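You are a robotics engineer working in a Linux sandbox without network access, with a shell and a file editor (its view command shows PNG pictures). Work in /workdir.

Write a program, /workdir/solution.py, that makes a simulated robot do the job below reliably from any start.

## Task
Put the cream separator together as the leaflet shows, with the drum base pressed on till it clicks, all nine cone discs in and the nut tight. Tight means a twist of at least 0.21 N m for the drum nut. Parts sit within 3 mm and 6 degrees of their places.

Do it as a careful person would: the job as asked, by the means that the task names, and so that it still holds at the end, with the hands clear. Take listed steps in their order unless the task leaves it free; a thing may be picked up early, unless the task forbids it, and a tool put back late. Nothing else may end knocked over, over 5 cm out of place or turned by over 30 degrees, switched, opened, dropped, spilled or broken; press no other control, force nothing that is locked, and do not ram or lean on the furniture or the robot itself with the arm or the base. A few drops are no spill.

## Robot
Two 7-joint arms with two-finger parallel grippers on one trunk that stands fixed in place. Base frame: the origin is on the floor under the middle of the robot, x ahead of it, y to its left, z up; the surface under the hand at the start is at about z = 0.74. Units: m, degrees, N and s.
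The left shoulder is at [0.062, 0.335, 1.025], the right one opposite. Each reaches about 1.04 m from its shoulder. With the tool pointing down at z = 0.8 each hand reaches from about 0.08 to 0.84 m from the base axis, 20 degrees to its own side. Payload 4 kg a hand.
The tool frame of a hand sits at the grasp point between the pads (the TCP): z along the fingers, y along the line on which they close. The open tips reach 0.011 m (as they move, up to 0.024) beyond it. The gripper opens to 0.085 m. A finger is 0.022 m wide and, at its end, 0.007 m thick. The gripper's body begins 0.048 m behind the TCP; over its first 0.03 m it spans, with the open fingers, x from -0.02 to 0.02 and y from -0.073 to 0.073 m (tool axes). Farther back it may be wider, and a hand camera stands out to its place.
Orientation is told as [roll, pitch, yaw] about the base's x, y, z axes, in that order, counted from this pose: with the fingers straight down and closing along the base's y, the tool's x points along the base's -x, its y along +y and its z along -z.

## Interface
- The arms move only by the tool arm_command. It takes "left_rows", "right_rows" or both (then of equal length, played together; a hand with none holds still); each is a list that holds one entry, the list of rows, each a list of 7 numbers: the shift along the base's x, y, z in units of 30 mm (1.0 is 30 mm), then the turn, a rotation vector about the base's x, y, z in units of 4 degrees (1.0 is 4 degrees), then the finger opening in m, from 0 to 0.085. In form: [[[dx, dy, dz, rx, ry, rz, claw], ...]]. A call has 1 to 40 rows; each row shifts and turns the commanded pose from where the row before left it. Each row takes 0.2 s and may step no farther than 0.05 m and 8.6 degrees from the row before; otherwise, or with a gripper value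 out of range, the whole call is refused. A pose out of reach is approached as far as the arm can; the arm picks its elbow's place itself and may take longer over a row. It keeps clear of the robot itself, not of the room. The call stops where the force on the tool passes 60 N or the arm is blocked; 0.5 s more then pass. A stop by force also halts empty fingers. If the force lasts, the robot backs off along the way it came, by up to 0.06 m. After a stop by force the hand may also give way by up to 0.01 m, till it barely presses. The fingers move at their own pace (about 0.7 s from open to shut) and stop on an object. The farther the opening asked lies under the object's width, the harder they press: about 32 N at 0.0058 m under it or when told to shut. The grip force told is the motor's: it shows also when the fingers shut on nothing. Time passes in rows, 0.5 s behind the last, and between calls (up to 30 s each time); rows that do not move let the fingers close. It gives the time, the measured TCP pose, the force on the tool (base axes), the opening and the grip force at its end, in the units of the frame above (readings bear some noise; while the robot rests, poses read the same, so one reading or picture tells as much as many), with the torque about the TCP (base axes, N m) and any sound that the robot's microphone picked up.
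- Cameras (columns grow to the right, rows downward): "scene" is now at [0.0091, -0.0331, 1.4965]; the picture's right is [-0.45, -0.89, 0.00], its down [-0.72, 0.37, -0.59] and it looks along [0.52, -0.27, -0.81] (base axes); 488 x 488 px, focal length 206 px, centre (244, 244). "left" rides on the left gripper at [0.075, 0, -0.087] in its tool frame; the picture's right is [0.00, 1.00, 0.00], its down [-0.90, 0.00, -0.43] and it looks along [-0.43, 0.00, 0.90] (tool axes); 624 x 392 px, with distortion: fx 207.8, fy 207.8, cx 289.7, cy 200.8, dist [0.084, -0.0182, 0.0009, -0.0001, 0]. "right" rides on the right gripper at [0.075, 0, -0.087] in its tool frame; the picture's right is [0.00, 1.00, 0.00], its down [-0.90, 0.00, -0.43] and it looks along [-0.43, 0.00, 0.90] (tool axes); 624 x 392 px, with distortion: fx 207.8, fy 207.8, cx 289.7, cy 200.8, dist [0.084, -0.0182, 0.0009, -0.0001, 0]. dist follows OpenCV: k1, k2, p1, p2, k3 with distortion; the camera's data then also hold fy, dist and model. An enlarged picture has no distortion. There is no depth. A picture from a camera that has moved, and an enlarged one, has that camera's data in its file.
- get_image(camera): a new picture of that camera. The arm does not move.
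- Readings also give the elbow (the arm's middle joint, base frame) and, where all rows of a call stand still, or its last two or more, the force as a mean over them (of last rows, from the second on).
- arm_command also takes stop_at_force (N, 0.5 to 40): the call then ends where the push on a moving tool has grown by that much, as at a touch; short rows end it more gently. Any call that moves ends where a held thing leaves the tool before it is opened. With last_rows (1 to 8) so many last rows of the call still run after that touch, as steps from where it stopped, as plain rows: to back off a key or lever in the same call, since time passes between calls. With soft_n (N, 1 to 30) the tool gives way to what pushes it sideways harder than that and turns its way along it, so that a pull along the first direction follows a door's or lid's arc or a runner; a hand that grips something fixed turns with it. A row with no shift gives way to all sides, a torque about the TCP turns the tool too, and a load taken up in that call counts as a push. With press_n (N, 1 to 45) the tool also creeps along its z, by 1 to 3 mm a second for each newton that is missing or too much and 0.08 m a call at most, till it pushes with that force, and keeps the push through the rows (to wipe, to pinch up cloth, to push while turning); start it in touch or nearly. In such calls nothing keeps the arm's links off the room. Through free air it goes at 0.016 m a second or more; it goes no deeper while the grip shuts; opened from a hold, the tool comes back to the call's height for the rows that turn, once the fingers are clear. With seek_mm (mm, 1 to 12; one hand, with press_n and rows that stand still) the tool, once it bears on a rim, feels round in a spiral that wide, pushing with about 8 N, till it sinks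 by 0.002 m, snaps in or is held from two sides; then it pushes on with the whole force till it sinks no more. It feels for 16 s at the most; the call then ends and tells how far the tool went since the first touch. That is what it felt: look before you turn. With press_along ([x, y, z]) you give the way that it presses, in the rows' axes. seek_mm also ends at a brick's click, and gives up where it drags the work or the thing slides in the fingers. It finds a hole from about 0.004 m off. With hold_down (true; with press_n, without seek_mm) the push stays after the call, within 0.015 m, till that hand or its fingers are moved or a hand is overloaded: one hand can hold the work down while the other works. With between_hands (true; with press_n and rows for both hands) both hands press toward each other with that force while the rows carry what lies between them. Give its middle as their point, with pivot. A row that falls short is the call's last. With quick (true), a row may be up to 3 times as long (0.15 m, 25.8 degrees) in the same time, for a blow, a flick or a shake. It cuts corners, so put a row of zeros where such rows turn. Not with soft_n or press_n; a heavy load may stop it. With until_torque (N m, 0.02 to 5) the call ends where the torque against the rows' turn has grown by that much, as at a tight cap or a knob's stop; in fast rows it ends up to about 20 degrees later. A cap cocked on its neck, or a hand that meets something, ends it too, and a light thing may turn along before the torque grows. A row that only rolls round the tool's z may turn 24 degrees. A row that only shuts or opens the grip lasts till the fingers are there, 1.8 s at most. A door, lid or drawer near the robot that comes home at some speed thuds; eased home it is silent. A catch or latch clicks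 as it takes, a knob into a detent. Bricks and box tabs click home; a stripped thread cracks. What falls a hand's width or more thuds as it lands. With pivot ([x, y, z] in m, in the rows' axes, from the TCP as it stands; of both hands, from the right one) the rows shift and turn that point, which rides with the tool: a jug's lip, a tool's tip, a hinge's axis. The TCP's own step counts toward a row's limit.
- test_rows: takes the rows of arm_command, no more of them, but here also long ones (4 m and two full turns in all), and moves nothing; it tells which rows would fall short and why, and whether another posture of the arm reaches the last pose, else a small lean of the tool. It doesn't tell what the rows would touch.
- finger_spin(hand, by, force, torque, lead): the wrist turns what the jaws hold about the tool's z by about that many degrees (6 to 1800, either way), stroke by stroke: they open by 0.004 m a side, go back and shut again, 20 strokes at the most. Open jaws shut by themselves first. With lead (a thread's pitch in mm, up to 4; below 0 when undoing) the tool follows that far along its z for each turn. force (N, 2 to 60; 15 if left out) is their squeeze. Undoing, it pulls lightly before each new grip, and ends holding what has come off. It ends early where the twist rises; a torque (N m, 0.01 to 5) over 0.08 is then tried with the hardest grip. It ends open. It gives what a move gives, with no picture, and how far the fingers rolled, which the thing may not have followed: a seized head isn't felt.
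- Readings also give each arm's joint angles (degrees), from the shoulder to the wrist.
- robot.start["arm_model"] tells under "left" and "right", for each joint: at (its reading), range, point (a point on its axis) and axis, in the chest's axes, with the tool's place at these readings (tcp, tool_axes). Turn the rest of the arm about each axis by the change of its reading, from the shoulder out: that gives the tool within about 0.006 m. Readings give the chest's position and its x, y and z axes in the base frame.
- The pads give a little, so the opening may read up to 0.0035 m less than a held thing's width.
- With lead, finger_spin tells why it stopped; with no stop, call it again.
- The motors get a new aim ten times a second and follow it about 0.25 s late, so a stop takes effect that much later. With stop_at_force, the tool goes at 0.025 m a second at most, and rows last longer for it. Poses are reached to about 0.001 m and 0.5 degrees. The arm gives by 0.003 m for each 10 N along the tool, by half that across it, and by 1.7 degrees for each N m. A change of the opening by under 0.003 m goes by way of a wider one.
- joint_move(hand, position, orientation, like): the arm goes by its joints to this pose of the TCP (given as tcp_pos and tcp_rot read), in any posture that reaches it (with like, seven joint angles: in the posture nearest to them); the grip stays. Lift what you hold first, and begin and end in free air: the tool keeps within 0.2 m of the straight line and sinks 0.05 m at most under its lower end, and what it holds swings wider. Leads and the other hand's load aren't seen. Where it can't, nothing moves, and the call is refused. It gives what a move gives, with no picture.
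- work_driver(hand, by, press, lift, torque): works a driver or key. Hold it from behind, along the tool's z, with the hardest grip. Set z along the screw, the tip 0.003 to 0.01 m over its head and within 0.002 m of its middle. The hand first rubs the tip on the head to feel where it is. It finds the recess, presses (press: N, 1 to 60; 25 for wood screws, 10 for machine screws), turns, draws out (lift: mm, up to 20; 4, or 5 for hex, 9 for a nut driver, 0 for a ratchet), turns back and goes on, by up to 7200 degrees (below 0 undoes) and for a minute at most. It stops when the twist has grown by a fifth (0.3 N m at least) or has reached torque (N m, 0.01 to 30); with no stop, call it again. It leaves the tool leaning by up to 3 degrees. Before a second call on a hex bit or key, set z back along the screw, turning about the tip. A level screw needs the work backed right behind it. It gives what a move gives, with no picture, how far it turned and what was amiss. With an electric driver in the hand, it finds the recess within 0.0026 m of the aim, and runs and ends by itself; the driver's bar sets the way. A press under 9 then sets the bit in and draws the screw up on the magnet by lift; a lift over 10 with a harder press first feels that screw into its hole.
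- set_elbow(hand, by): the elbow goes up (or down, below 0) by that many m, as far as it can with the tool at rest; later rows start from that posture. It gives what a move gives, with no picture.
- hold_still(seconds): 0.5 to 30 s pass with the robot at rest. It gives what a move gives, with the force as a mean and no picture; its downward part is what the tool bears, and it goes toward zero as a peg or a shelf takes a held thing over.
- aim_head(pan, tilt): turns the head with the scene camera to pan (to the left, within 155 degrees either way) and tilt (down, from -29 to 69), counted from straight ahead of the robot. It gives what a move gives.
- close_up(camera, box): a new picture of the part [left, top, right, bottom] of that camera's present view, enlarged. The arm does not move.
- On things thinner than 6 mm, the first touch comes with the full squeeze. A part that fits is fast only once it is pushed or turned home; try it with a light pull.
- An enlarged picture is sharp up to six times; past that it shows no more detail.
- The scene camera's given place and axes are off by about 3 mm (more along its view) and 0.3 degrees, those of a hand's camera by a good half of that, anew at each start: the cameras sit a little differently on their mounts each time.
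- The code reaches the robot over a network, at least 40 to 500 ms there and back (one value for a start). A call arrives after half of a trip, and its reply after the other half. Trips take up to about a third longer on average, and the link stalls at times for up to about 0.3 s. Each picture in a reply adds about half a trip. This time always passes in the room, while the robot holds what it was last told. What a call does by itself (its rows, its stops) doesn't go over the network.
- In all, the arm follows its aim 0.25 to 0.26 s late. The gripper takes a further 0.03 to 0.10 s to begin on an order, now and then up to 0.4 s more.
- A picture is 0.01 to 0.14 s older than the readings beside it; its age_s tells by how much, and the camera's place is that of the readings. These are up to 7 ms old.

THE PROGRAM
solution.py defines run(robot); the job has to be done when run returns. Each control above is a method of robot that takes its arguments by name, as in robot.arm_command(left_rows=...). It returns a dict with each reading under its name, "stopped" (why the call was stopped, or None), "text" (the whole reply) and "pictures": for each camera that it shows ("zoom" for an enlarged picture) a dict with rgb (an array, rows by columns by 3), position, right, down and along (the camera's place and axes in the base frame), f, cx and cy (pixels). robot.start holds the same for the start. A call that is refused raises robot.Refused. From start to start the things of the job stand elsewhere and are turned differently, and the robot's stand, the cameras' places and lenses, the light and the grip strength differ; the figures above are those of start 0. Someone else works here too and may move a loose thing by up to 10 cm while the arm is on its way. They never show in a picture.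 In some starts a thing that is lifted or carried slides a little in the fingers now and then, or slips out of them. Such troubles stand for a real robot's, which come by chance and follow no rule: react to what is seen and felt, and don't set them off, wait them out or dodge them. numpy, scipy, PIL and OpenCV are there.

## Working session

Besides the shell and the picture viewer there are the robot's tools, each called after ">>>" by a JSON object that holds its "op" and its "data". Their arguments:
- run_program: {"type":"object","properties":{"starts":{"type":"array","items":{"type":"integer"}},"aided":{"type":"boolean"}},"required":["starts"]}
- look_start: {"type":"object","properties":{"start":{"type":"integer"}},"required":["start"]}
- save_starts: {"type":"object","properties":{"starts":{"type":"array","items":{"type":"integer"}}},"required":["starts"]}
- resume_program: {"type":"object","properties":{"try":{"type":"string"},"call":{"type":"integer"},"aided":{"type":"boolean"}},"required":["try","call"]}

Start 0 reads:
time: 0.0
left_tcp_pos: [0.5394, 0.0645, 1.1128]
left_tcp_rot: [0.0, 0.0, 0.0]
left_force: [-1.0, -0.3, -0.6]
left_ft_torque: [-0.01, -0.02, 0.01]
left_gripper_width: 0.0851
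left_grasp_force: 0.1
left_joint angles: [22.5, 35.4, -15.7, 45.9, 9.1, 99.6, 146.1]
left_elbow: [0.2867, 0.2438, 1.3724]
right_tcp_pos: [0.4371, -0.3229, 1.0662]
right_tcp_rot: [0.0, 0.0, 0.0]
right_force: [0.5, 0.3, 0.5]
right_ft_torque: [0.01, 0.0, 0.0]
right_gripper_width: 0.0851
right_grasp_force: 0.1
right_joint angles: [-52.2, 35.6, -91.5, 90.7, 35.6, 90.2, 140.6]
right_elbow: [0.1985, -0.5302, 1.3724]
chest position: [0.0001, 0.0, 1.0246]
chest axes: [[1.0, 0.0004, 0.0], [-0.0004, 1.0, 0.0], [0.0, 0.0, 1.0]]
head pan, tilt: [-26.9, 54.1]
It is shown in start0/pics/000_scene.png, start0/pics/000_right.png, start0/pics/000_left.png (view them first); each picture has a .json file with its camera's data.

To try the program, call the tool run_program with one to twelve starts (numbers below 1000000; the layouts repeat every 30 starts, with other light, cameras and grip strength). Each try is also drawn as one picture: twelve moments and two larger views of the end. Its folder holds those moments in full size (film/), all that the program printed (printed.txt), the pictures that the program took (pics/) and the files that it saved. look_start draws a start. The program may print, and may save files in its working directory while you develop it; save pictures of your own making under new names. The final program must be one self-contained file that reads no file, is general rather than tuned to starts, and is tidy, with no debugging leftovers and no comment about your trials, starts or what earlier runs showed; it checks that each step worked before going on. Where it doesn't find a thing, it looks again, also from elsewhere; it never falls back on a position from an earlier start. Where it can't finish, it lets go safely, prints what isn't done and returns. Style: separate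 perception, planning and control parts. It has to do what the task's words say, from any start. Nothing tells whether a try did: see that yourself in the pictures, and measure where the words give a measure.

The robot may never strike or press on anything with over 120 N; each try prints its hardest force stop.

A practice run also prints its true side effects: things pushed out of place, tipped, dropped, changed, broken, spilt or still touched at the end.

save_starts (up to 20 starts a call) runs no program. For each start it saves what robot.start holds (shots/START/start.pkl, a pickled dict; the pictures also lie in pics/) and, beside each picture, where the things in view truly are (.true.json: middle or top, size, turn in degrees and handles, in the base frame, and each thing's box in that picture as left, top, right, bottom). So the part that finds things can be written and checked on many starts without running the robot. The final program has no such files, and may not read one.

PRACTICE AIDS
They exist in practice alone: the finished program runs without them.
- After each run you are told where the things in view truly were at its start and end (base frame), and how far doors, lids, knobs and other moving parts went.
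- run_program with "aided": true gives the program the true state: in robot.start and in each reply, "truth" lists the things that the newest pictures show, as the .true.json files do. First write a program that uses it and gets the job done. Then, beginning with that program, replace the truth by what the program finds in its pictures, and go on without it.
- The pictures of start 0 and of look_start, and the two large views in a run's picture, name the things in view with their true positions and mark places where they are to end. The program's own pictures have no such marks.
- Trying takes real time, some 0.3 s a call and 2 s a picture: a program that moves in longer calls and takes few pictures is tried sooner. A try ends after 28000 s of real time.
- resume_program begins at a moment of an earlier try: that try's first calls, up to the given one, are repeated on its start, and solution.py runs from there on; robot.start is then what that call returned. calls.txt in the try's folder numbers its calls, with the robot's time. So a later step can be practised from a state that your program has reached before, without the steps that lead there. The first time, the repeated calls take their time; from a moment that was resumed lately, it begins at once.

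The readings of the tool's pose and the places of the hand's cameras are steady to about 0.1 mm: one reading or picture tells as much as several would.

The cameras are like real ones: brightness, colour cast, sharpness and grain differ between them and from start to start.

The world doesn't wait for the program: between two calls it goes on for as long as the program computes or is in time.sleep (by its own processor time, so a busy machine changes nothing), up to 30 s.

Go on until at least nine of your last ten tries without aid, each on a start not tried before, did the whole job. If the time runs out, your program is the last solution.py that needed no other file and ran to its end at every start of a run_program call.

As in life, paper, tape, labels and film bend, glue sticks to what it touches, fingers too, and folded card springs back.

```bash
cd /workdir; ls -laR . | head -50; cat start0/pics/*.json; nproc; free -g; python3 -V
```

```text
.:
total 16
drwxr-xr-x  4 agent agent 4096 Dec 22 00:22 .
drwxr-xr-x 22 root  root  4096 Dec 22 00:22 ..
drwxr-xr-x  2 agent agent 4096 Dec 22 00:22 pics
drwxr-xr-x  3 agent agent 4096 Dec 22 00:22 start0

./pics:
total 8
drwxr-xr-x 2 agent agent 4096 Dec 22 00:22 .
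drwxr-xr-x 4 agent agent 4096 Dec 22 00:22 ..

./start0:
total 12
drwxr-xr-x 3 agent agent 4096 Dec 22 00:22 .
drwxr-xr-x 4 agent agent 4096 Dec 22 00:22 ..
drwxr-xr-x 2 agent agent 4096 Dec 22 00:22 pics

./start0/pics:
total 1052
drwxr-xr-x 2 agent agent   4096 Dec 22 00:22 .
drwxr-xr-x 3 agent agent   4096 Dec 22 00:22 ..
-rw-r--r-- 1 agent agent    272 Jan  1  1970 000_left.json
-rw-r--r-- 1 agent agent 338245 Jan  1  1970 000_left.png
-rw-r--r-- 1 agent agent    276 Jan  1  1970 000_right.json
-rw-r--r-- 1 agent agent 345813 Jan  1  1970 000_right.png
-rw-r--r-- 1 agent agent    200 Jan  1  1970 000_scene.json
-rw-r--r-- 1 agent agent 364958 Jan  1  1970 000_scene.png
{"position": [0.4644, 0.0652, 1.2004], "right": [-0.0003, 1.0, -0.0008], "down": [0.9024, 0.0006, 0.431], "along": [0.431, -0.0006, -0.9024], "f": 207.8, "cx": 289.7, "cy": 200.8, "fy": 207.8, "dist": [0.084, -0.0182, 0.0009, -0.0001, 0], "model": "radial", "age_s": 0.03}{"position": [0.3623, -0.3233, 1.1535], "right": [-0.0005, 1.0, -0.0005], "down": [0.9024, 0.0007, 0.4311], "along": [0.4311, -0.0003, -0.9024], "f": 207.8, "cx": 289.7, "cy": 200.8, "fy": 207.8, "dist": [0.084, -0.0182, 0.0009, -0.0001, 0], "model": "radial", "age_s": 0.047}{"position": [0.0091, -0.0331, 1.4965], "right": [-0.4526, -0.8917, 0.0], "down": [-0.7224, 0.3667, -0.5862], "along": [0.5227, -0.2653, -0.8102], "f": 206.1, "cx": 244.0, "cy": 244.0, "age_s": 0.026}2
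               total        used        free      shared  buff/cache   available
Mem:               3           0           3           0           0           3
Swap:              0           0           0
Python 3.13.15
```

View /workdir/start0/pics/000_scene.png

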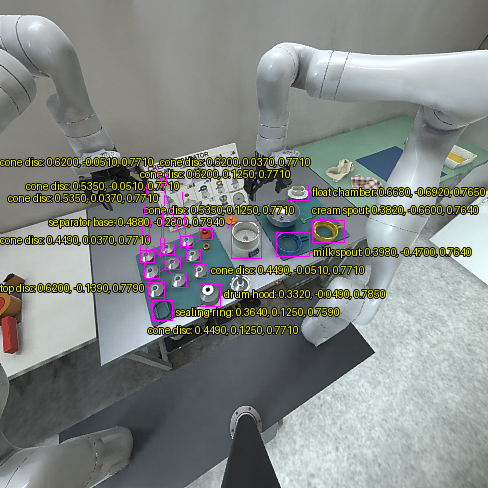

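View /workdir/start0/pics/000_right.png

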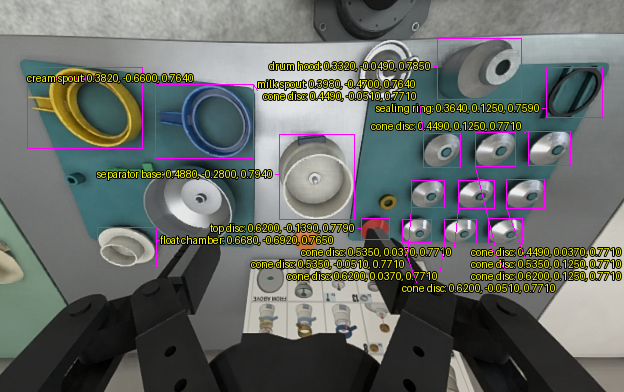

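View /workdir/start0/pics/000_left.png

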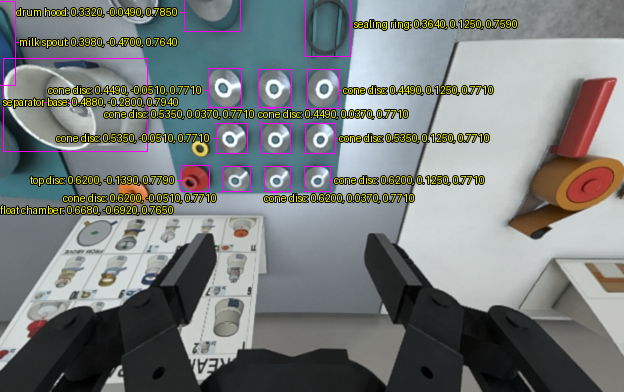

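>>> {"op": "save_starts", "data": {"starts": [0,1,2,3,4,5,6,7,8,9,10,11,12,13,14,15,16,17,18,19]}}

```text
shots/0: start.pkl, pics/000_scene.true.json, pics/000_right.true.json, pics/000_left.true.json
shots/1: start.pkl, pics/000_scene.true.json, pics/000_right.true.json, pics/000_left.true.json
shots/2: start.pkl, pics/000_scene.true.json, pics/000_right.true.json, pics/000_left.true.json
shots/3: start.pkl, pics/000_scene.true.json, pics/000_right.true.json, pics/000_left.true.json
shots/4: start.pkl, pics/000_scene.true.json, pics/000_right.true.json, pics/000_left.true.json
shots/5: start.pkl, pics/000_scene.true.json, pics/000_right.true.json, pics/000_left.true.json
shots/6: start.pkl, pics/000_scene.true.json, pics/000_right.true.json, pics/000_left.true.json
shots/7: start.pkl, pics/000_scene.true.json, pics/000_right.true.json, pics/000_left.true.json
shots/8: start.pkl, pics/000_scene.true.json, pics/000_right.true.json, pics/000_left.true.json
shots/9: start.pkl, pics/000_scene.true.json, pics/000_right.true.json, pics/000_left.true.json
shots/10: start.pkl, pics/000_scene.true.json, pics/000_right.true.json, pics/000_left.true.json
shots/11: start.pkl, pics/000_scene.true.json, pics/000_right.true.json, pics/000_left.true.json
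shots/12: start.pkl, pics/000_scene.true.json, pics/000_right.true.json, pics/000_left.true.json
shots/13: start.pkl, pics/000_scene.true.json, pics/000_right.true.json, pics/000_left.true.json
shots/14: start.pkl, pics/000_scene.true.json, pics/000_right.true.json, pics/000_left.true.json
shots/15: start.pkl, pics/000_scene.true.json, pics/000_right.true.json, pics/000_left.true.json
shots/16: start.pkl, pics/000_scene.true.json, pics/000_right.true.json, pics/000_left.true.json
shots/17: start.pkl, pics/000_scene.true.json, pics/000_right.true.json, pics/000_left.true.json
shots/18: start.pkl, pics/000_scene.true.json, pics/000_right.true.json, pics/000_left.true.json
shots/19: start.pkl, pics/000_scene.true.json, pics/000_right.true.json, pics/000_left.true.json
```

>>> {"op": "look_start", "data": {"start": 1}}

```text
time: 0.0
left_tcp_pos: [0.5081, 0.1932, 1.0445]
left_tcp_rot: [0.0, 0.0, 0.0]
left_force: [-0.1, -0.7, -0.3]
left_ft_torque: [-0.03, 0.0, 0.03]
left_gripper_width: 0.0852
left_grasp_force: 0.1
left_joint angles: [-17.3, 34.2, -61.5, 77.3, 29.8, 85.4, 138.0]
left_elbow: [0.275, 0.4083, 1.3771]
right_tcp_pos: [0.4188, -0.1899, 1.1048]
right_tcp_rot: [0.1, -0.1, 0.0]
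right_force: [0.9, 0.1, -0.1]
right_ft_torque: [0.01, 0.01, 0.01]
right_gripper_width: 0.085
right_grasp_force: 0.1
right_joint angles: [-21.8, 17.7, -59.1, 83.5, 15.1, 87.2, 143.2]
right_elbow: [0.1747, -0.3836, 1.4259]
chest position: [-0.0, 0.0, 1.0247]
chest axes: [[1.0, 0.0, 0.0], [0.0, 1.0, 0.0], [0.0, 0.0, 1.0]]
head pan, tilt: [-16.7, 62.3]
pictures: runs/002_start1/pics/000_scene.png, runs/002_start1/pics/000_right.png, runs/002_start1/pics/000_left.png
```

```bash
cd /workdir; ls -R shots/0 runs; for c in scene right left; do echo $c; cat shots/0/pics/000_$c.true.json; echo; done; python3 -c "
import pickle
s=pickle.load(open('shots/0/start.pkl','rb'))
for k,v in s.items():
    if k=='pictures':
        for c,p in v.items(): print(c,{a:(b if a!='rgb' else b.shape) for a,b in p.items()})
    else: print(k,repr(v))
"; pip list 2>/dev/null
```

```text
runs:
002_start1

runs/002_start1:
pics

runs/002_start1/pics:
000_left.json
000_left.png
000_right.json
000_right.png
000_scene.json
000_scene.png

shots/0:
pics
start.pkl

shots/0/pics:
000_left.json
000_left.png
000_left.true.json
000_right.json
000_right.png
000_right.true.json
000_scene.json
000_scene.png
000_scene.true.json
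scene
{"time_s": 0.0, "things": [{"name": "separator base", "centre": [0.488, -0.28, 0.794], "size": [0.134, 0.136, 0.109], "yaw": -85.0, "tilt": 0, "foot_top_z": [0.74, 0.849], "box": [231, 221, 261, 258]}, {"name": "sealing ring", "centre": [0.364, 0.125, 0.759], "size": [0.07, 0.07, 0.004], "yaw": -90.0, "tilt": 0, "foot_top_z": [0.757, 0.76], "box": [152, 300, 172, 320]}, {"name": "cone disc", "centre": [0.449, 0.125, 0.771], "size": [0.058, 0.058, 0.013], "yaw": -90.0, "tilt": 0, "foot_top_z": [0.765, 0.778], "box": [148, 282, 164, 297]}, {"name": "cone disc", "centre": [0.449, 0.037, 0.771], "size": [0.058, 0.058, 0.013], "yaw": -90.0, "tilt": 0, "foot_top_z": [0.765, 0.778], "box": [171, 273, 186, 287]}, {"name": "cone disc", "centre": [0.449, -0.051, 0.771], "size": [0.058, 0.058, 0.013], "yaw": -90.0, "tilt": 0, "foot_top_z": [0.765, 0.778], "box": [193, 264, 207, 277]}, {"name": "cone disc", "centre": [0.535, 0.125, 0.771], "size": [0.058, 0.058, 0.013], "yaw": -90.0, "tilt": 0, "foot_top_z": [0.765, 0.778], "box": [144, 265, 159, 278]}, {"name": "cone disc", "centre": [0.535, 0.037, 0.771], "size": [0.058, 0.058, 0.013], "yaw": -90.0, "tilt": 0, "foot_top_z": [0.765, 0.778], "box": [165, 257, 180, 269]}, {"name": "cone disc", "centre": [0.535, -0.051, 0.771], "size": [0.058, 0.058, 0.013], "yaw": -90.0, "tilt": 0, "foot_top_z": [0.765, 0.778], "box": [186, 249, 200, 261]}, {"name": "cone disc", "centre": [0.62, 0.125, 0.771], "size": [0.058, 0.058, 0.013], "yaw": -90.0, "tilt": 0, "foot_top_z": [0.765, 0.778], "box": [140, 250, 154, 262]}, {"name": "cone disc", "centre": [0.62, 0.037, 0.771], "size": [0.058, 0.058, 0.013], "yaw": -90.0, "tilt": 0, "foot_top_z": [0.765, 0.778], "box": [160, 243, 174, 254]}, {"name": "cone disc", "centre": [0.62, -0.051, 0.771],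 "size": [0.058, 0.058, 0.013], "yaw": -90.0, "tilt": 0, "foot_top_z": [0.765, 0.778], "box": [180, 236, 193, 246]}, {"name": "top disc", "centre": [0.62, -0.139, 0.779], "size": [0.058, 0.058, 0.028], "yaw": -90.0, "tilt": 0, "foot_top_z": [0.765, 0.792], "box": [199, 228, 212, 239]}, {"name": "drum hood", "centre": [0.332, -0.049, 0.785], "size": [0.069, 0.069, 0.073], "yaw": 63.0, "tilt": 0, "foot_top_z": [0.748, 0.821], "box": [199, 284, 220, 306]}, {"name": "milk spout", "centre": [0.398, -0.47, 0.764], "size": [0.111, 0.158, 0.032], "yaw": -5.0, "tilt": 0, "foot_top_z": [0.748, 0.78], "box": [276, 232, 309, 256]}, {"name": "cream spout", "centre": [0.382, -0.66, 0.764], "size": [0.111, 0.158, 0.032], "yaw": -5.0, "tilt": 0, "foot_top_z": [0.748, 0.78], "box": [312, 220, 344, 242]}, {"name": "float chamber", "centre": [0.668, -0.692, 0.765], "size": [0.111, 0.111, 0.036], "yaw": 74.0, "tilt": 8, "foot_top_z": [0.738, 0.792], "box": [287, 185, 308, 200]}]}
right
{"time_s": 0.0, "things": [{"name": "separator base", "centre": [0.488, -0.28, 0.794], "size": [0.134, 0.136, 0.109], "yaw": -85.0, "tilt": 0, "foot_top_z": [0.74, 0.849], "box": [279, 134, 354, 219]}, {"name": "sealing ring", "centre": [0.364, 0.125, 0.759], "size": [0.07, 0.07, 0.004], "yaw": -90.0, "tilt": 0, "foot_top_z": [0.757, 0.76], "box": [546, 67, 602, 117]}, {"name": "cone disc", "centre": [0.449, 0.125, 0.771], "size": [0.058, 0.058, 0.013], "yaw": -90.0, "tilt": 0, "foot_top_z": [0.765, 0.778], "box": [528, 131, 570, 165]}, {"name": "cone disc", "centre": [0.449, 0.037, 0.771], "size": [0.058, 0.058, 0.013], "yaw": -90.0, "tilt": 0, "foot_top_z": [0.765, 0.778], "box": [475, 132, 515, 166]}, {"name": "cone disc", "centre": [0.449, -0.051, 0.771], "size": [0.058, 0.058, 0.013], "yaw": -90.0, "tilt":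 0, "foot_top_z": [0.765, 0.778], "box": [423, 133, 460, 167]}, {"name": "cone disc", "centre": [0.535, 0.125, 0.771], "size": [0.058, 0.058, 0.013], "yaw": -90.0, "tilt": 0, "foot_top_z": [0.765, 0.778], "box": [506, 179, 544, 208]}, {"name": "cone disc", "centre": [0.535, 0.037, 0.771], "size": [0.058, 0.058, 0.013], "yaw": -90.0, "tilt": 0, "foot_top_z": [0.765, 0.778], "box": [458, 180, 494, 208]}, {"name": "cone disc", "centre": [0.535, -0.051, 0.771], "size": [0.058, 0.058, 0.013], "yaw": -90.0, "tilt": 0, "foot_top_z": [0.765, 0.778], "box": [411, 180, 444, 207]}, {"name": "cone disc", "centre": [0.62, 0.125, 0.771], "size": [0.058, 0.058, 0.013], "yaw": -90.0, "tilt": 0, "foot_top_z": [0.765, 0.778], "box": [488, 218, 522, 243]}, {"name": "cone disc", "centre": [0.62, 0.037, 0.771], "size": [0.058, 0.058, 0.013], "yaw": -90.0, "tilt": 0, "foot_top_z": [0.765, 0.778], "box": [444, 219, 476, 243]}, {"name": "cone disc", "centre": [0.62, -0.051, 0.771], "size": [0.058, 0.058, 0.013], "yaw": -90.0, "tilt": 0, "foot_top_z": [0.765, 0.778], "box": [402, 219, 431, 242]}, {"name": "top disc", "centre": [0.62, -0.139, 0.779], "size": [0.058, 0.058, 0.028], "yaw": -90.0, "tilt": 0, "foot_top_z": [0.765, 0.792], "box": [361, 218, 389, 239]}, {"name": "drum hood", "centre": [0.332, -0.049, 0.785], "size": [0.069, 0.069, 0.073], "yaw": 63.0, "tilt": 0, "foot_top_z": [0.748, 0.821], "box": [437, 38, 521, 99]}, {"name": "milk spout", "centre": [0.398, -0.47, 0.764], "size": [0.111, 0.158, 0.032], "yaw": -5.0, "tilt": 0, "foot_top_z": [0.748, 0.78], "box": [155, 84, 253, 158]}, {"name": "cream spout", "centre": [0.382, -0.66, 0.764], "size": [0.111, 0.158, 0.032], "yaw": -5.0, "tilt": 0, "foot_top_z": [0.748, 0.78], "box": [27, 67, 142, 148]}, {"name": "float chamber", "centre":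 [0.668, -0.692, 0.765], "size": [0.111, 0.111, 0.036], "yaw": 74.0, "tilt": 8, "foot_top_z": [0.738, 0.792], "box": [97, 227, 156, 267]}]}
left
{"time_s": 0.0, "things": [{"name": "separator base", "centre": [0.488, -0.28, 0.794], "size": [0.134, 0.136, 0.109], "yaw": -85.0, "tilt": 0, "foot_top_z": [0.74, 0.849], "box": [3, 58, 147, 151]}, {"name": "sealing ring", "centre": [0.364, 0.125, 0.759], "size": [0.07, 0.07, 0.004], "yaw": -90.0, "tilt": 0, "foot_top_z": [0.757, 0.76], "box": [305, -3, 350, 56]}, {"name": "cone disc", "centre": [0.449, 0.125, 0.771], "size": [0.058, 0.058, 0.013], "yaw": -90.0, "tilt": 0, "foot_top_z": [0.765, 0.778], "box": [307, 69, 339, 108]}, {"name": "cone disc", "centre": [0.449, 0.037, 0.771], "size": [0.058, 0.058, 0.013], "yaw": -90.0, "tilt": 0, "foot_top_z": [0.765, 0.778], "box": [258, 69, 291, 107]}, {"name": "cone disc", "centre": [0.449, -0.051, 0.771], "size": [0.058, 0.058, 0.013], "yaw": -90.0, "tilt": 0, "foot_top_z": [0.765, 0.778], "box": [208, 68, 241, 107]}, {"name": "cone disc", "centre": [0.535, 0.125, 0.771], "size": [0.058, 0.058, 0.013], "yaw": -90.0, "tilt": 0, "foot_top_z": [0.765, 0.778], "box": [305, 123, 335, 153]}, {"name": "cone disc", "centre": [0.535, 0.037, 0.771], "size": [0.058, 0.058, 0.013], "yaw": -90.0, "tilt": 0, "foot_top_z": [0.765, 0.778], "box": [261, 123, 290, 153]}, {"name": "cone disc", "centre": [0.535, -0.051, 0.771], "size": [0.058, 0.058, 0.013], "yaw": -90.0, "tilt": 0, "foot_top_z": [0.765, 0.778], "box": [216, 123, 247, 153]}, {"name": "cone disc", "centre": [0.62, 0.125, 0.771], "size": [0.058, 0.058, 0.013], "yaw": -90.0, "tilt": 0, "foot_top_z": [0.765, 0.778], "box": [304, 166, 330, 191]}, {"name": "cone disc", "centre": [0.62, 0.037, 0.771], "size": [0.058, 0.058, 0.013], "yaw": -90.0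, "tilt": 0, "foot_top_z": [0.765, 0.778], "box": [264, 166, 290, 191]}, {"name": "cone disc", "centre": [0.62, -0.051, 0.771], "size": [0.058, 0.058, 0.013], "yaw": -90.0, "tilt": 0, "foot_top_z": [0.765, 0.778], "box": [223, 166, 250, 191]}, {"name": "top disc", "centre": [0.62, -0.139, 0.779], "size": [0.058, 0.058, 0.028], "yaw": -90.0, "tilt": 0, "foot_top_z": [0.765, 0.792], "box": [181, 165, 209, 191]}, {"name": "drum hood", "centre": [0.332, -0.049, 0.785], "size": [0.069, 0.069, 0.073], "yaw": 63.0, "tilt": 0, "foot_top_z": [0.748, 0.821], "box": [184, -5, 240, 31]}, {"name": "milk spout", "centre": [0.398, -0.47, 0.764], "size": [0.111, 0.158, 0.032], "yaw": -5.0, "tilt": 0, "foot_top_z": [0.748, 0.78], "box": [-49, 1, 15, 85]}, {"name": "cream spout", "centre": [0.382, -0.66, 0.764], "size": [0.111, 0.158, 0.032], "yaw": -5.0, "tilt": 0, "foot_top_z": [0.748, 0.78]}, {"name": "float chamber", "centre": [0.668, -0.692, 0.765], "size": [0.111, 0.111, 0.036], "yaw": 74.0, "tilt": 8, "foot_top_z": [0.738, 0.792], "box": [-50, 186, -33, 218]}]}
stopped None
text 'time: 0.0\nleft_tcp_pos: [0.5394, 0.0645, 1.1128]\nleft_tcp_rot: [0.0, 0.0, 0.0]\nleft_force: [-1.0, -0.3, -0.6]\nleft_ft_torque: [-0.01, -0.02, 0.01]\nleft_gripper_width: 0.0851\nleft_grasp_force: 0.1\nleft_joint angles: [22.5, 35.4, -15.7, 45.9, 9.1, 99.6, 146.1]\nleft_elbow: [0.2867, 0.2438, 1.3724]\nright_tcp_pos: [0.4371, -0.3229, 1.0662]\nright_tcp_rot: [0.0, 0.0, 0.0]\nright_force: [0.5, 0.3, 0.5]\nright_ft_torque: [0.01, 0.0, 0.0]\nright_gripper_width: 0.0851\nright_grasp_force: 0.1\nright_joint angles: [-52.2, 35.6, -91.5, 90.7, 35.6, 90.2, 140.6]\nright_elbow: [0.1985, -0.5302, 1.3724]\nchest position: [0.0001, 0.0, 1.0246]\nchest axes: [[1.0, 0.0004, 0.0], [-0.0004, 1.0, 0.0], [0.0, 0.0, 1.0]]\nhead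 pan, tilt: [-26.9, 54.1]'
time 0.0
left_tcp_pos [0.5394, 0.0645, 1.1128]
left_tcp_rot [0.0, 0.0, 0.0]
left_force [-1.0, -0.3, -0.6]
left_ft_torque [-0.01, -0.02, 0.01]
left_gripper_width 0.0851
left_grasp_force 0.1
left_joint angles [22.5, 35.4, -15.7, 45.9, 9.1, 99.6, 146.1]
left_elbow [0.2867, 0.2438, 1.3724]
right_tcp_pos [0.4371, -0.3229, 1.0662]
right_tcp_rot [0.0, 0.0, 0.0]
right_force [0.5, 0.3, 0.5]
right_ft_torque [0.01, 0.0, 0.0]
right_gripper_width 0.0851
right_grasp_force 0.1
right_joint angles [-52.2, 35.6, -91.5, 90.7, 35.6, 90.2, 140.6]
right_elbow [0.1985, -0.5302, 1.3724]
chest position [0.0001, 0.0, 1.0246]
chest axes [[1.0, 0.0004, 0.0], [-0.0004, 1.0, 0.0], [0.0, 0.0, 1.0]]
head pan, tilt [-26.9, 54.1]
scene {'position': array([ 0.0091, -0.0331,  1.4965]), 'right': array([-0.4526, -0.8917,  0.    ]), 'down': array([-0.7224,  0.3667, -0.5862]), 'along': array([ 0.5227, -0.2653, -0.8102]), 'f': 206.1, 'cx': 244.0, 'cy': 244.0, 'age_s': 0.026, 'rgb': (488, 488, 3)}
right {'position': array([ 0.3623, -0.3233,  1.1535]), 'right': array([-5.e-04,  1.e+00, -5.e-04]), 'down': array([9.024e-01, 7.000e-04, 4.311e-01]), 'along': array([ 4.311e-01, -3.000e-04, -9.024e-01]), 'f': 207.8, 'cx': 289.7, 'cy': 200.8, 'fy': 207.8, 'dist': array([ 0.084 , -0.0182,  0.0009, -0.0001,  0.    ]), 'model': 'radial', 'age_s': 0.047, 'rgb': (392, 624, 3)}
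left {'position': array([0.4644, 0.0652, 1.2004]), 'right': array([-3.e-04,  1.e+00, -8.e-04]), 'down': array([9.024e-01, 6.000e-04, 4.310e-01]), 'along': array([ 4.310e-01, -6.000e-04, -9.024e-01]), 'f': 207.8, 'cx': 289.7, 'cy': 200.8, 'fy': 207.8, 'dist': array([ 0.084 , -0.0182,  0.0009, -0.0001,  0.    ]), 'model': 'radial', 'age_s': 0.03, 'rgb': (392, 624, 3)}
arm_model {'left': {'at': [22.48, 35.38, -15.71, 45.94, 9.14, 99.58, 146.12], 'range': [[-175.0, 175.0], [-126.0, 126.0], [-175.0, 175.0], [2.0, 145.0], [-175.0, 175.0], [-117.0, 117.0], [-175.0, 175.0]], 'point': [[0.06, 0.33, -0.1284], [0.0621, 0.335, 0.0], [0.1771, 0.2943, 0.1715], [0.286, 0.2426, 0.344], [0.453, 0.1229, 0.3797], [0.5396, 0.0646, 0.3974], [0.5395, 0.0644, 0.2299]], 'axis': [[0.0, 0.0, -1.0], [0.3824, 0.924, 0.0], [0.535, -0.2214, 0.8153], [0.5721, 0.8051, -0.1568], [0.8188, -0.5494, 0.1665], [0.5572, 0.8304, -0.0001], [0.0, -0.0001, -1.0]], 'slides': [False, False, False, False, False, False, False], 'tcp': [0.5395, 0.0644, 0.0879], 'tool_axes': [[-1.0, -0.0003, 0.0], [-0.0003, 1.0, -0.0001], [0.0, -0.0001, -1.0]]}, 'right': {'at': [-52.23, 35.61, -91.46, 90.75, 35.61, 90.21, 140.62], 'range': [[-175.0, 175.0], [-126.0, 126.0], [-175.0, 175.0], [2.0, 145.0], [-175.0, 175.0], [-117.0, 117.0], [-175.0, 175.0]], 'point': [[0.06, -0.33, -0.1284], [0.0558, -0.3333, 0.0], [0.1258, -0.434, 0.171], [0.1975, -0.5269, 0.3458], [0.3553, -0.3906, 0.3504], [0.437, -0.3232, 0.3508], [0.437, -0.3231, 0.1833]], 'axis': [[0.0, 0.0, 1.0], [0.7904, 0.6125, 0.0], [-0.3567, 0.4603, -0.813], [-0.5179, 0.6268, 0.5821], [-0.7728, -0.6346, -0.0042], [-0.6346, 0.7728, -0.0002], [-0.0005, -0.0002, 1.0]], 'slides': [False, False, False, False, False, False, False], 'tcp': [0.4371, -0.323, 0.0413], 'tool_axes': [[-1.0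, -0.0002, -0.0005], [-0.0002, 1.0, 0.0002], [0.0005, 0.0002, -1.0]]}}
```

View /workdir/runs/002_start1/pics/000_scene.png

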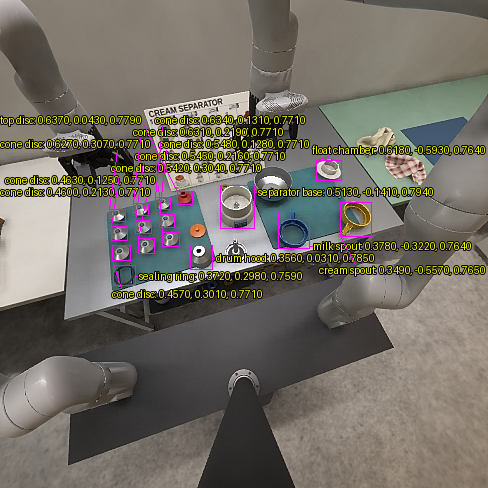

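View /workdir/runs/002_start1/pics/000_right.png

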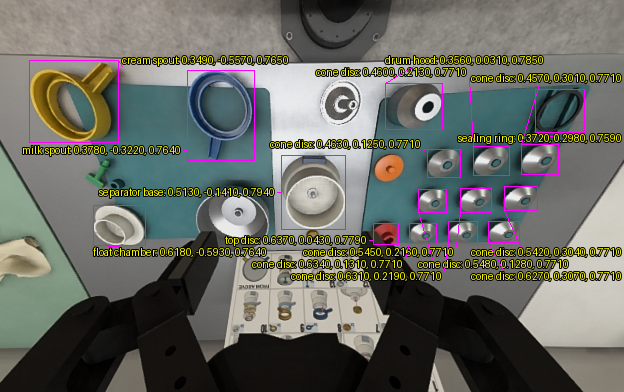

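```bash
cd /workdir; cat > solution.py <<'EOF'
import numpy as np
def run(robot):
    s = robot.start
    print(s.get('truth'))
    r = robot.close_up(camera='scene', box=[140, 85, 260, 195])
    print({k:(v if k!='rgb' else v.shape) for k,v in r['pictures']['zoom'].items()})
    print(r['text'])
    r = robot.close_up(camera='scene', box=[100, 170, 240, 310])
    r = robot.close_up(camera='scene', box=[220, 140, 380, 280])
    r = robot.close_up(camera='right', box=[280, 60, 400, 140])
    r = robot.close_up(camera='right', box=[260, 140, 400, 250])
    print(r['text'])
    print([a for a in dir(robot) if not a.startswith('_')])
EOF
```

```text
(no output)
```

>>> {"op": "run_program", "data": {"starts": [1], "aided": true}}

```text
start 1: the program ran to its end; ended at 1 s after 5 calls; force stops 0; side effects: none; picture: runs/003_start1/film.png
truly, at the start (base frame, m): separator base middle [0.513, -0.141, 0.794], turned -92.0 degrees; sealing ring middle [0.372, 0.298, 0.759], turned -88.0 degrees; cone disc middle [0.457, 0.301, 0.771], turned -88.0 degrees; cone disc middle [0.46, 0.213, 0.771], turned -88.0 degrees; cone disc middle [0.463, 0.125, 0.771], turned -88.0 degrees; cone disc middle [0.542, 0.304, 0.771], turned -88.0 degrees; cone disc middle [0.545, 0.216, 0.771], turned -88.0 degrees; cone disc middle [0.548, 0.128, 0.771], turned -88.0 degrees; cone disc middle [0.627, 0.307, 0.771], turned -88.0 degrees; cone disc middle [0.631, 0.219, 0.771], turned -88.0 degrees; cone disc middle [0.634, 0.131, 0.771], turned -88.0 degrees; top disc middle [0.637, 0.043, 0.779], turned -88.0 degrees; drum hood middle [0.356, 0.031, 0.785], turned 146.0 degrees; milk spout middle [0.378, -0.322, 0.764], turned 68.0 degrees; cream spout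 middle [0.349, -0.557, 0.765], turned -143.0 degrees; float chamber middle [0.618, -0.593, 0.764], turned 35.0 degrees
truly, at the end (base frame, m): separator base middle [0.513, -0.141, 0.794], turned -92.0 degrees; sealing ring middle [0.372, 0.298, 0.759], turned -88.0 degrees; cone disc middle [0.457, 0.301, 0.771], turned -88.0 degrees; cone disc middle [0.46, 0.213, 0.771], turned -88.0 degrees; cone disc middle [0.463, 0.125, 0.771], turned -88.0 degrees; cone disc middle [0.542, 0.304, 0.771], turned -88.0 degrees; cone disc middle [0.545, 0.216, 0.771], turned -88.0 degrees; cone disc middle [0.548, 0.128, 0.771], turned -88.0 degrees; cone disc middle [0.627, 0.307, 0.771], turned -88.0 degrees; cone disc middle [0.631, 0.219, 0.771], turned -88.0 degrees; cone disc middle [0.634, 0.131, 0.771], turned -88.0 degrees; top disc middle [0.637, 0.043, 0.779], turned -88.0 degrees; drum hood middle [0.356, 0.031, 0.785], turned 146.0 degrees; milk spout middle [0.378, -0.322, 0.764], turned 68.0 degrees; cream spout middle [0.349, -0.557, 0.765], turned -143.0 degrees; float chamber middle [0.618, -0.593, 0.764], turned 35.0 degrees
 'sealing ring', 'centre': [0.372, 0.298, 0.759], 'size': [0.07, 0.07, 0.004], 'yaw': -88.0, 'tilt': 0, 'foot_top_z': [0.757, 0.76]}, {'name': 'cone disc', 'centre': [0.457, 0.301, 0.771], 'size': [0.058, 0.058, 0.013], 'yaw': -88.0, 'tilt': 0, 'foot_top_z': [0.765, 0.778]}, {'name': 'cone disc', 'centre': [0.46, 0.213, 0.771], 'size': [0.058, 0.058, 0.013], 'yaw': -88.0, 'tilt': 0, 'foot_top_z': [0.765, 0.778]}, {'name': 'cone disc', 'centre': [0.463, 0.125, 0.771], 'size': [0.058, 0.058, 0.013], 'yaw': -88.0, 'tilt': 0, 'foot_top_z': [0.765, 0.778]}, {'name': 'cone disc', 'centre': [0.542, 0.304, 0.771], 'size': [0.058, 0.058, 0.013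], 'yaw': -88.0, 'tilt': 0, 'foot_top_z': [0.765, 0.778]}, {'name': 'cone disc', 'centre': [0.545, 0.216, 0.771], 'size': [0.058, 0.058, 0.013], 'yaw': -88.0, 'tilt': 0, 'foot_top_z': [0.765, 0.778]}, {'name': 'cone disc', 'centre': [0.548, 0.128, 0.771], 'size': [0.058, 0.058, 0.013], 'yaw': -88.0, 'tilt': 0, 'foot_top_z': [0.765, 0.778]}, {'name': 'cone disc', 'centre': [0.627, 0.307, 0.771], 'size': [0.058, 0.058, 0.013], 'yaw': -88.0, 'tilt': 0, 'foot_top_z': [0.765, 0.778]}, {'name': 'cone disc', 'centre': [0.631, 0.219, 0.771], 'size': [0.058, 0.058, 0.013], 'yaw': -88.0, 'tilt': 0, 'foot_top_z': [0.765, 0.778]}, {'name': 'cone disc', 'centre': [0.634, 0.131, 0.771], 'size': [0.058, 0.058, 0.013], 'yaw': -88.0, 'tilt': 0, 'foot_top_z': [0.765, 0.778]}, {'name': 'top disc', 'centre': [0.637, 0.043, 0.779], 'size': [0.058, 0.058, 0.028], 'yaw': -88.0, 'tilt': 0, 'foot_top_z': [0.765, 0.792]}, {'name': 'drum hood', 'centre': [0.356, 0.031, 0.785], 'size': [0.069, 0.069, 0.073], 'yaw': 146.0, 'tilt': 0, 'foot_top_z': [0.748, 0.821]}, {'name': 'milk spout', 'centre': [0.378, -0.322, 0.764], 'size': [0.111, 0.158, 0.032], 'yaw': 68.0, 'tilt': 0, 'foot_top_z': [0.748, 0.78]}, {'name': 'cream spout', 'centre': [0.349, -0.557, 0.765], 'size': [0.111, 0.158, 0.032], 'yaw': -143.0, 'tilt': 8, 'foot_top_z': [0.736, 0.793]}, {'name': 'float chamber', 'centre': [0.618, -0.593, 0.764], 'size': [0.111, 0.111, 0.036], 'yaw': 35.0, 'tilt': 8, 'foot_top_z': [0.737, 0.792]}]
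{'position': array([ 0.0053, -0.0184,  1.4868]), 'right': array([-0.2874, -0.9578,  0.    ]), 'down': array([-0.8479,  0.2544, -0.4652]), 'along': array([ 0.4455, -0.1337, -0.8852]), 'f': 917.2, 'cx': 422.9, 'cy': 666.9, 'age_s': 0.107, 'rgb': (488, 488, 3)}
4.07 times; it has an f, cx and cy of its own
3.56 times; it has an f, cx and cy of its own
['Refused', 'start']
```

```bash
cd /workdir; ls -R runs/003_start1; cat runs/003_start1/calls.txt; head -c 1500 runs/003_start1/printed.txt
```

```text
runs/003_start1:
calls.txt
film
film.png
pics
printed.txt
solution.py

runs/003_start1/film:
00_0s.png
01_0s.png
02_0s.png
03_0s.png
04_0s.png
05_0s.png
06_1s.png
07_1s.png
08_1s.png
09_1s.png
10_1s.png
11_1s.png

runs/003_start1/pics:
000_left.json
000_left.png
000_right.json
000_right.png
000_scene.json
000_scene.png
001_zoom.json
001_zoom.png
002_zoom.json
002_zoom.png
003_zoom.json
003_zoom.png
004_zoom.json
004_zoom.png
005_zoom.json
005_zoom.png
1 0.1 s close_up
2 0.4 s close_up
3 0.6 s close_up
4 0.9 s close_up
5 1.1 s close_up
[{'name': 'separator base', 'centre': [0.513, -0.141, 0.794], 'size': [0.134, 0.136, 0.109], 'yaw': -92.0, 'tilt': 0, 'foot_top_z': [0.74, 0.849]}, {'name': 'sealing ring', 'centre': [0.372, 0.298, 0.759], 'size': [0.07, 0.07, 0.004], 'yaw': -88.0, 'tilt': 0, 'foot_top_z': [0.757, 0.76]}, {'name': 'cone disc', 'centre': [0.457, 0.301, 0.771], 'size': [0.058, 0.058, 0.013], 'yaw': -88.0, 'tilt': 0, 'foot_top_z': [0.765, 0.778]}, {'name': 'cone disc', 'centre': [0.46, 0.213, 0.771], 'size': [0.058, 0.058, 0.013], 'yaw': -88.0, 'tilt': 0, 'foot_top_z': [0.765, 0.778]}, {'name': 'cone disc', 'centre': [0.463, 0.125, 0.771], 'size': [0.058, 0.058, 0.013], 'yaw': -88.0, 'tilt': 0, 'foot_top_z': [0.765, 0.778]}, {'name': 'cone disc', 'centre': [0.542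, 0.304, 0.771], 'size': [0.058, 0.058, 0.013], 'yaw': -88.0, 'tilt': 0, 'foot_top_z': [0.765, 0.778]}, {'name': 'cone disc', 'centre': [0.545, 0.216, 0.771], 'size': [0.058, 0.058, 0.013], 'yaw': -88.0, 'tilt': 0, 'foot_top_z': [0.765, 0.778]}, {'name': 'cone disc', 'centre': [0.548, 0.128, 0.771], 'size': [0.058, 0.058, 0.013], 'yaw': -88.0, 'tilt': 0, 'foot_top_z': [0.765, 0.778]}, {'name': 'cone disc', 'centre': [0.627, 0.307, 0.771], 'size': [0.058, 0.058, 0.013], 'yaw': -88.0, 'tilt': 0, 'foot_top_z': [0.765, 0.778]}, {'name': 'cone disc', 'centre': [0.631, 0.219, 0.771], 'size': [0.058, 0.058, 0.013], 'yaw': -88.0, 'tilt': 0, 'foot_top_z': [0.765, 0.778]}, {'name': 'cone disc', 'centre': [0.634, 0.131, 0.771], 'size': [0.058, 0.05
```

View /workdir/runs/003_start1/film.png

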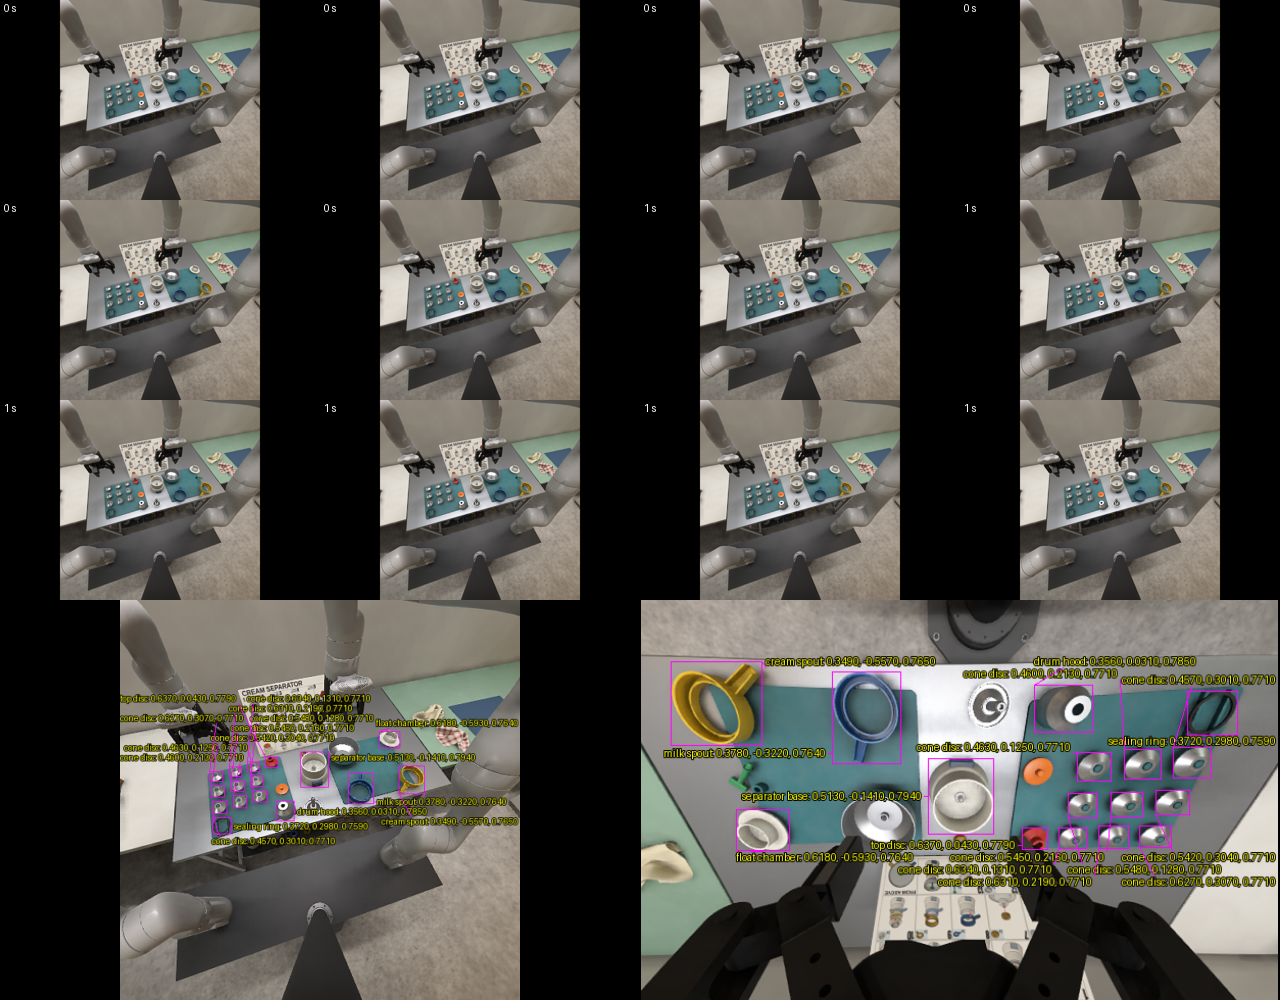

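View /workdir/runs/003_start1/pics/001_zoom.png

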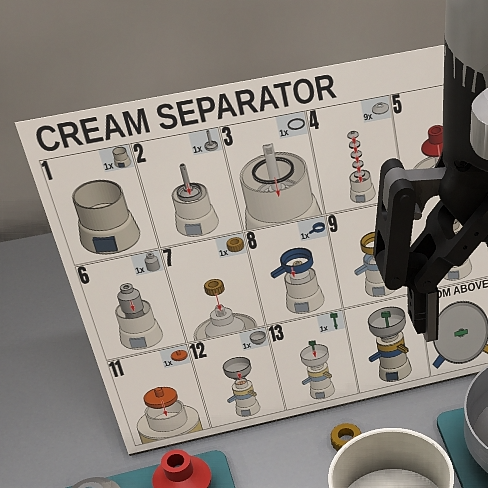

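View /workdir/runs/003_start1/pics/002_zoom.png

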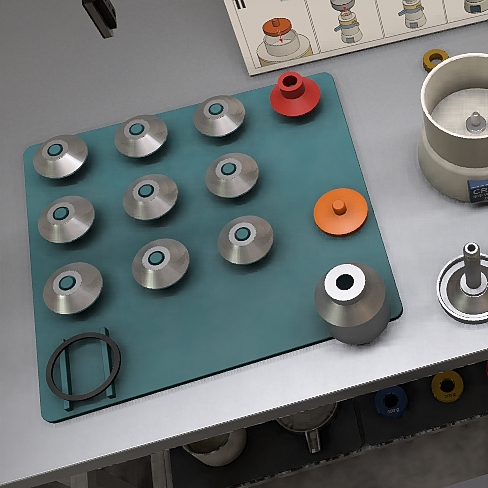

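View /workdir/runs/003_start1/pics/003_zoom.png

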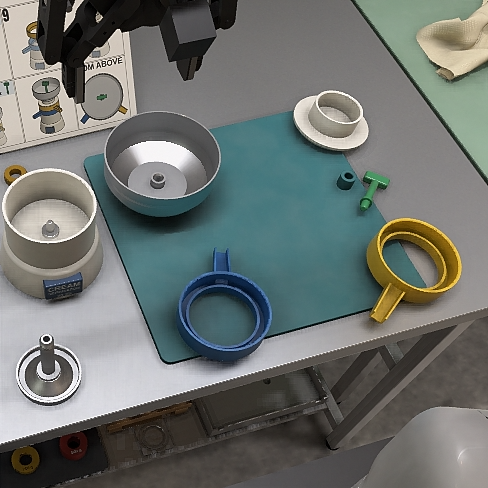

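View /workdir/runs/003_start1/pics/004_zoom.png

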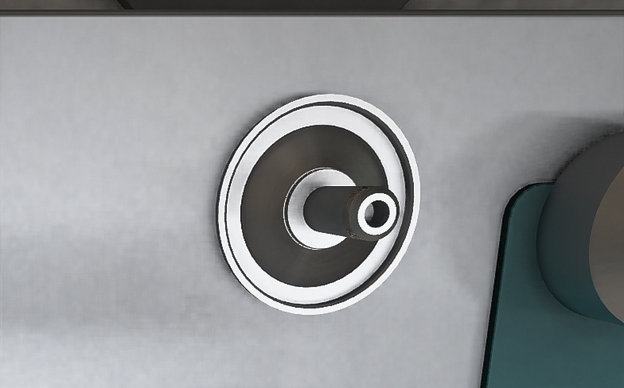

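View /workdir/runs/003_start1/pics/005_zoom.png

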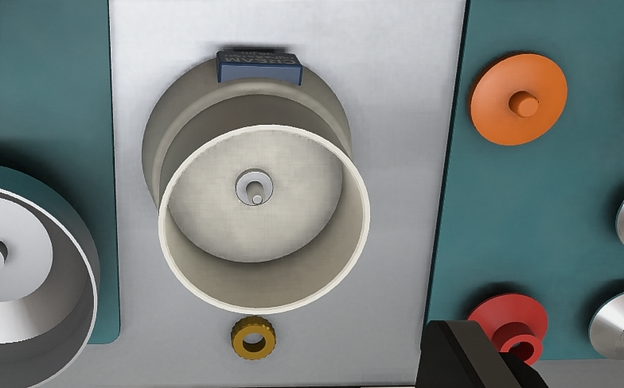

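```bash
cd /workdir; mkdir -p dev; cat > dev/lib0.py <<'EOF'
import numpy as np, cv2, time
from scipy.spatial.transform import Rotation as Rot
R0 = np.diag([-1.0, 1.0, -1.0])
def rpy(r, p, y):
    return Rot.from_euler('xyz', [r, p, y], degrees=True).as_matrix()
class Bot:
    def __init__(s, robot):
        s.r = robot; s.last = robot.start
        s.grip = {h: min(0.085, robot.start[h + '_gripper_width']) for h in ('left', 'right')}
    def pos(s, h): return np.array(s.last[h + '_tcp_pos'], float)
    def rot(s, h): return rpy(*s.last[h + '_tcp_rot'])
    def call(s, name, **k):
        r = getattr(s.r, name)(**k)
        if 'left_tcp_pos' in r: s.last = r
        return r
    def move(s, h, p=None, R=None, g=None, step=0.04, turn=8.0, extra=0, **k):
        p0, Ra = s.pos(h), s.rot(h)
        p = p0 if p is None else np.array(p, float)
        R = Ra if R is None else R
        if g is not None: s.grip[h] = g
        d = p - p0; w = np.degrees(Rot.from_matrix(R @ Ra.T).as_rotvec())
        n = int(max(1, np.ceil(np.linalg.norm(d) / step), np.ceil(np.linalg.norm(w) / turn)))
        rows = [[*(d / n / 0.03), *(w / n / 4), s.grip[h]]] * n + [[0, 0, 0, 0, 0, 0, s.grip[h]]] * extra
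        rows = [[float(v) for v in r] for r in rows]
        for i in range(0, len(rows), 40):
            r = s.call('arm_command', **{h + '_rows': [rows[i:i + 40]]}, **k)
            if r['stopped']: break
        return r
    def zoom_at(s, cam, pic, P, half):
        v = np.array(P) - pic['position']
        x, y = v @ pic['right'] / (v @ pic['along']), v @ pic['down'] / (v @ pic['along'])
        if 'dist' in pic:
            k1, k2, p1, p2, k3 = pic['dist']; r2 = x * x + y * y
            m = 1 + k1 * r2 + k2 * r2 * r2
            x, y = x * m + 2 * p1 * x * y + p2 * (r2 + 2 * x * x), y * m + p1 * (r2 + 2 * y * y) + 2 * p2 * x * y
        u, w = pic['cx'] + pic['f'] * x, pic['cy'] + pic['f'] * y
        H, W = pic['rgb'].shape[:2]; hv = half * H / W
        return s.call('close_up', camera=cam, box=[int(max(0, u - half)), int(max(0, w - hv)), int(min(W, u + half)), int(min(H, w + hv))])
EOF
cat > dev/e1.py <<'EOF'
def run(robot):
    b = Bot(robot)
    r = b.move('left', [0.45, 0.40, 1.08])
    print(r['text'], list(r['pictures']))
    r = b.move('right', [0.62, -0.13, 1.00], rpy(0, -15, 0))
    print(r['text'], list(r['pictures']))
    r = b.call('get_image', camera='right')
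    r = b.move('right', [0.45, -0.45, 1.10], rpy(0, 0, 0))
    r = b.call('aim_head', pan=-8, tilt=40)
    print(r['text'], list(r['pictures']))
    r = b.call('get_image', camera='scene')
    pic = r['pictures']['scene']
    for y in (0.01, -0.11, -0.23):
        for (x, z) in ((0.80, 0.90), (0.72, 0.79)):
            b.zoom_at('scene', pic, [x, y, z], 22)
    b.zoom_at('scene', pic, [0.76, -0.11, 0.85], 50)
EOF
cat dev/lib0.py dev/e1.py > solution.py
```

```text
(no output)
```

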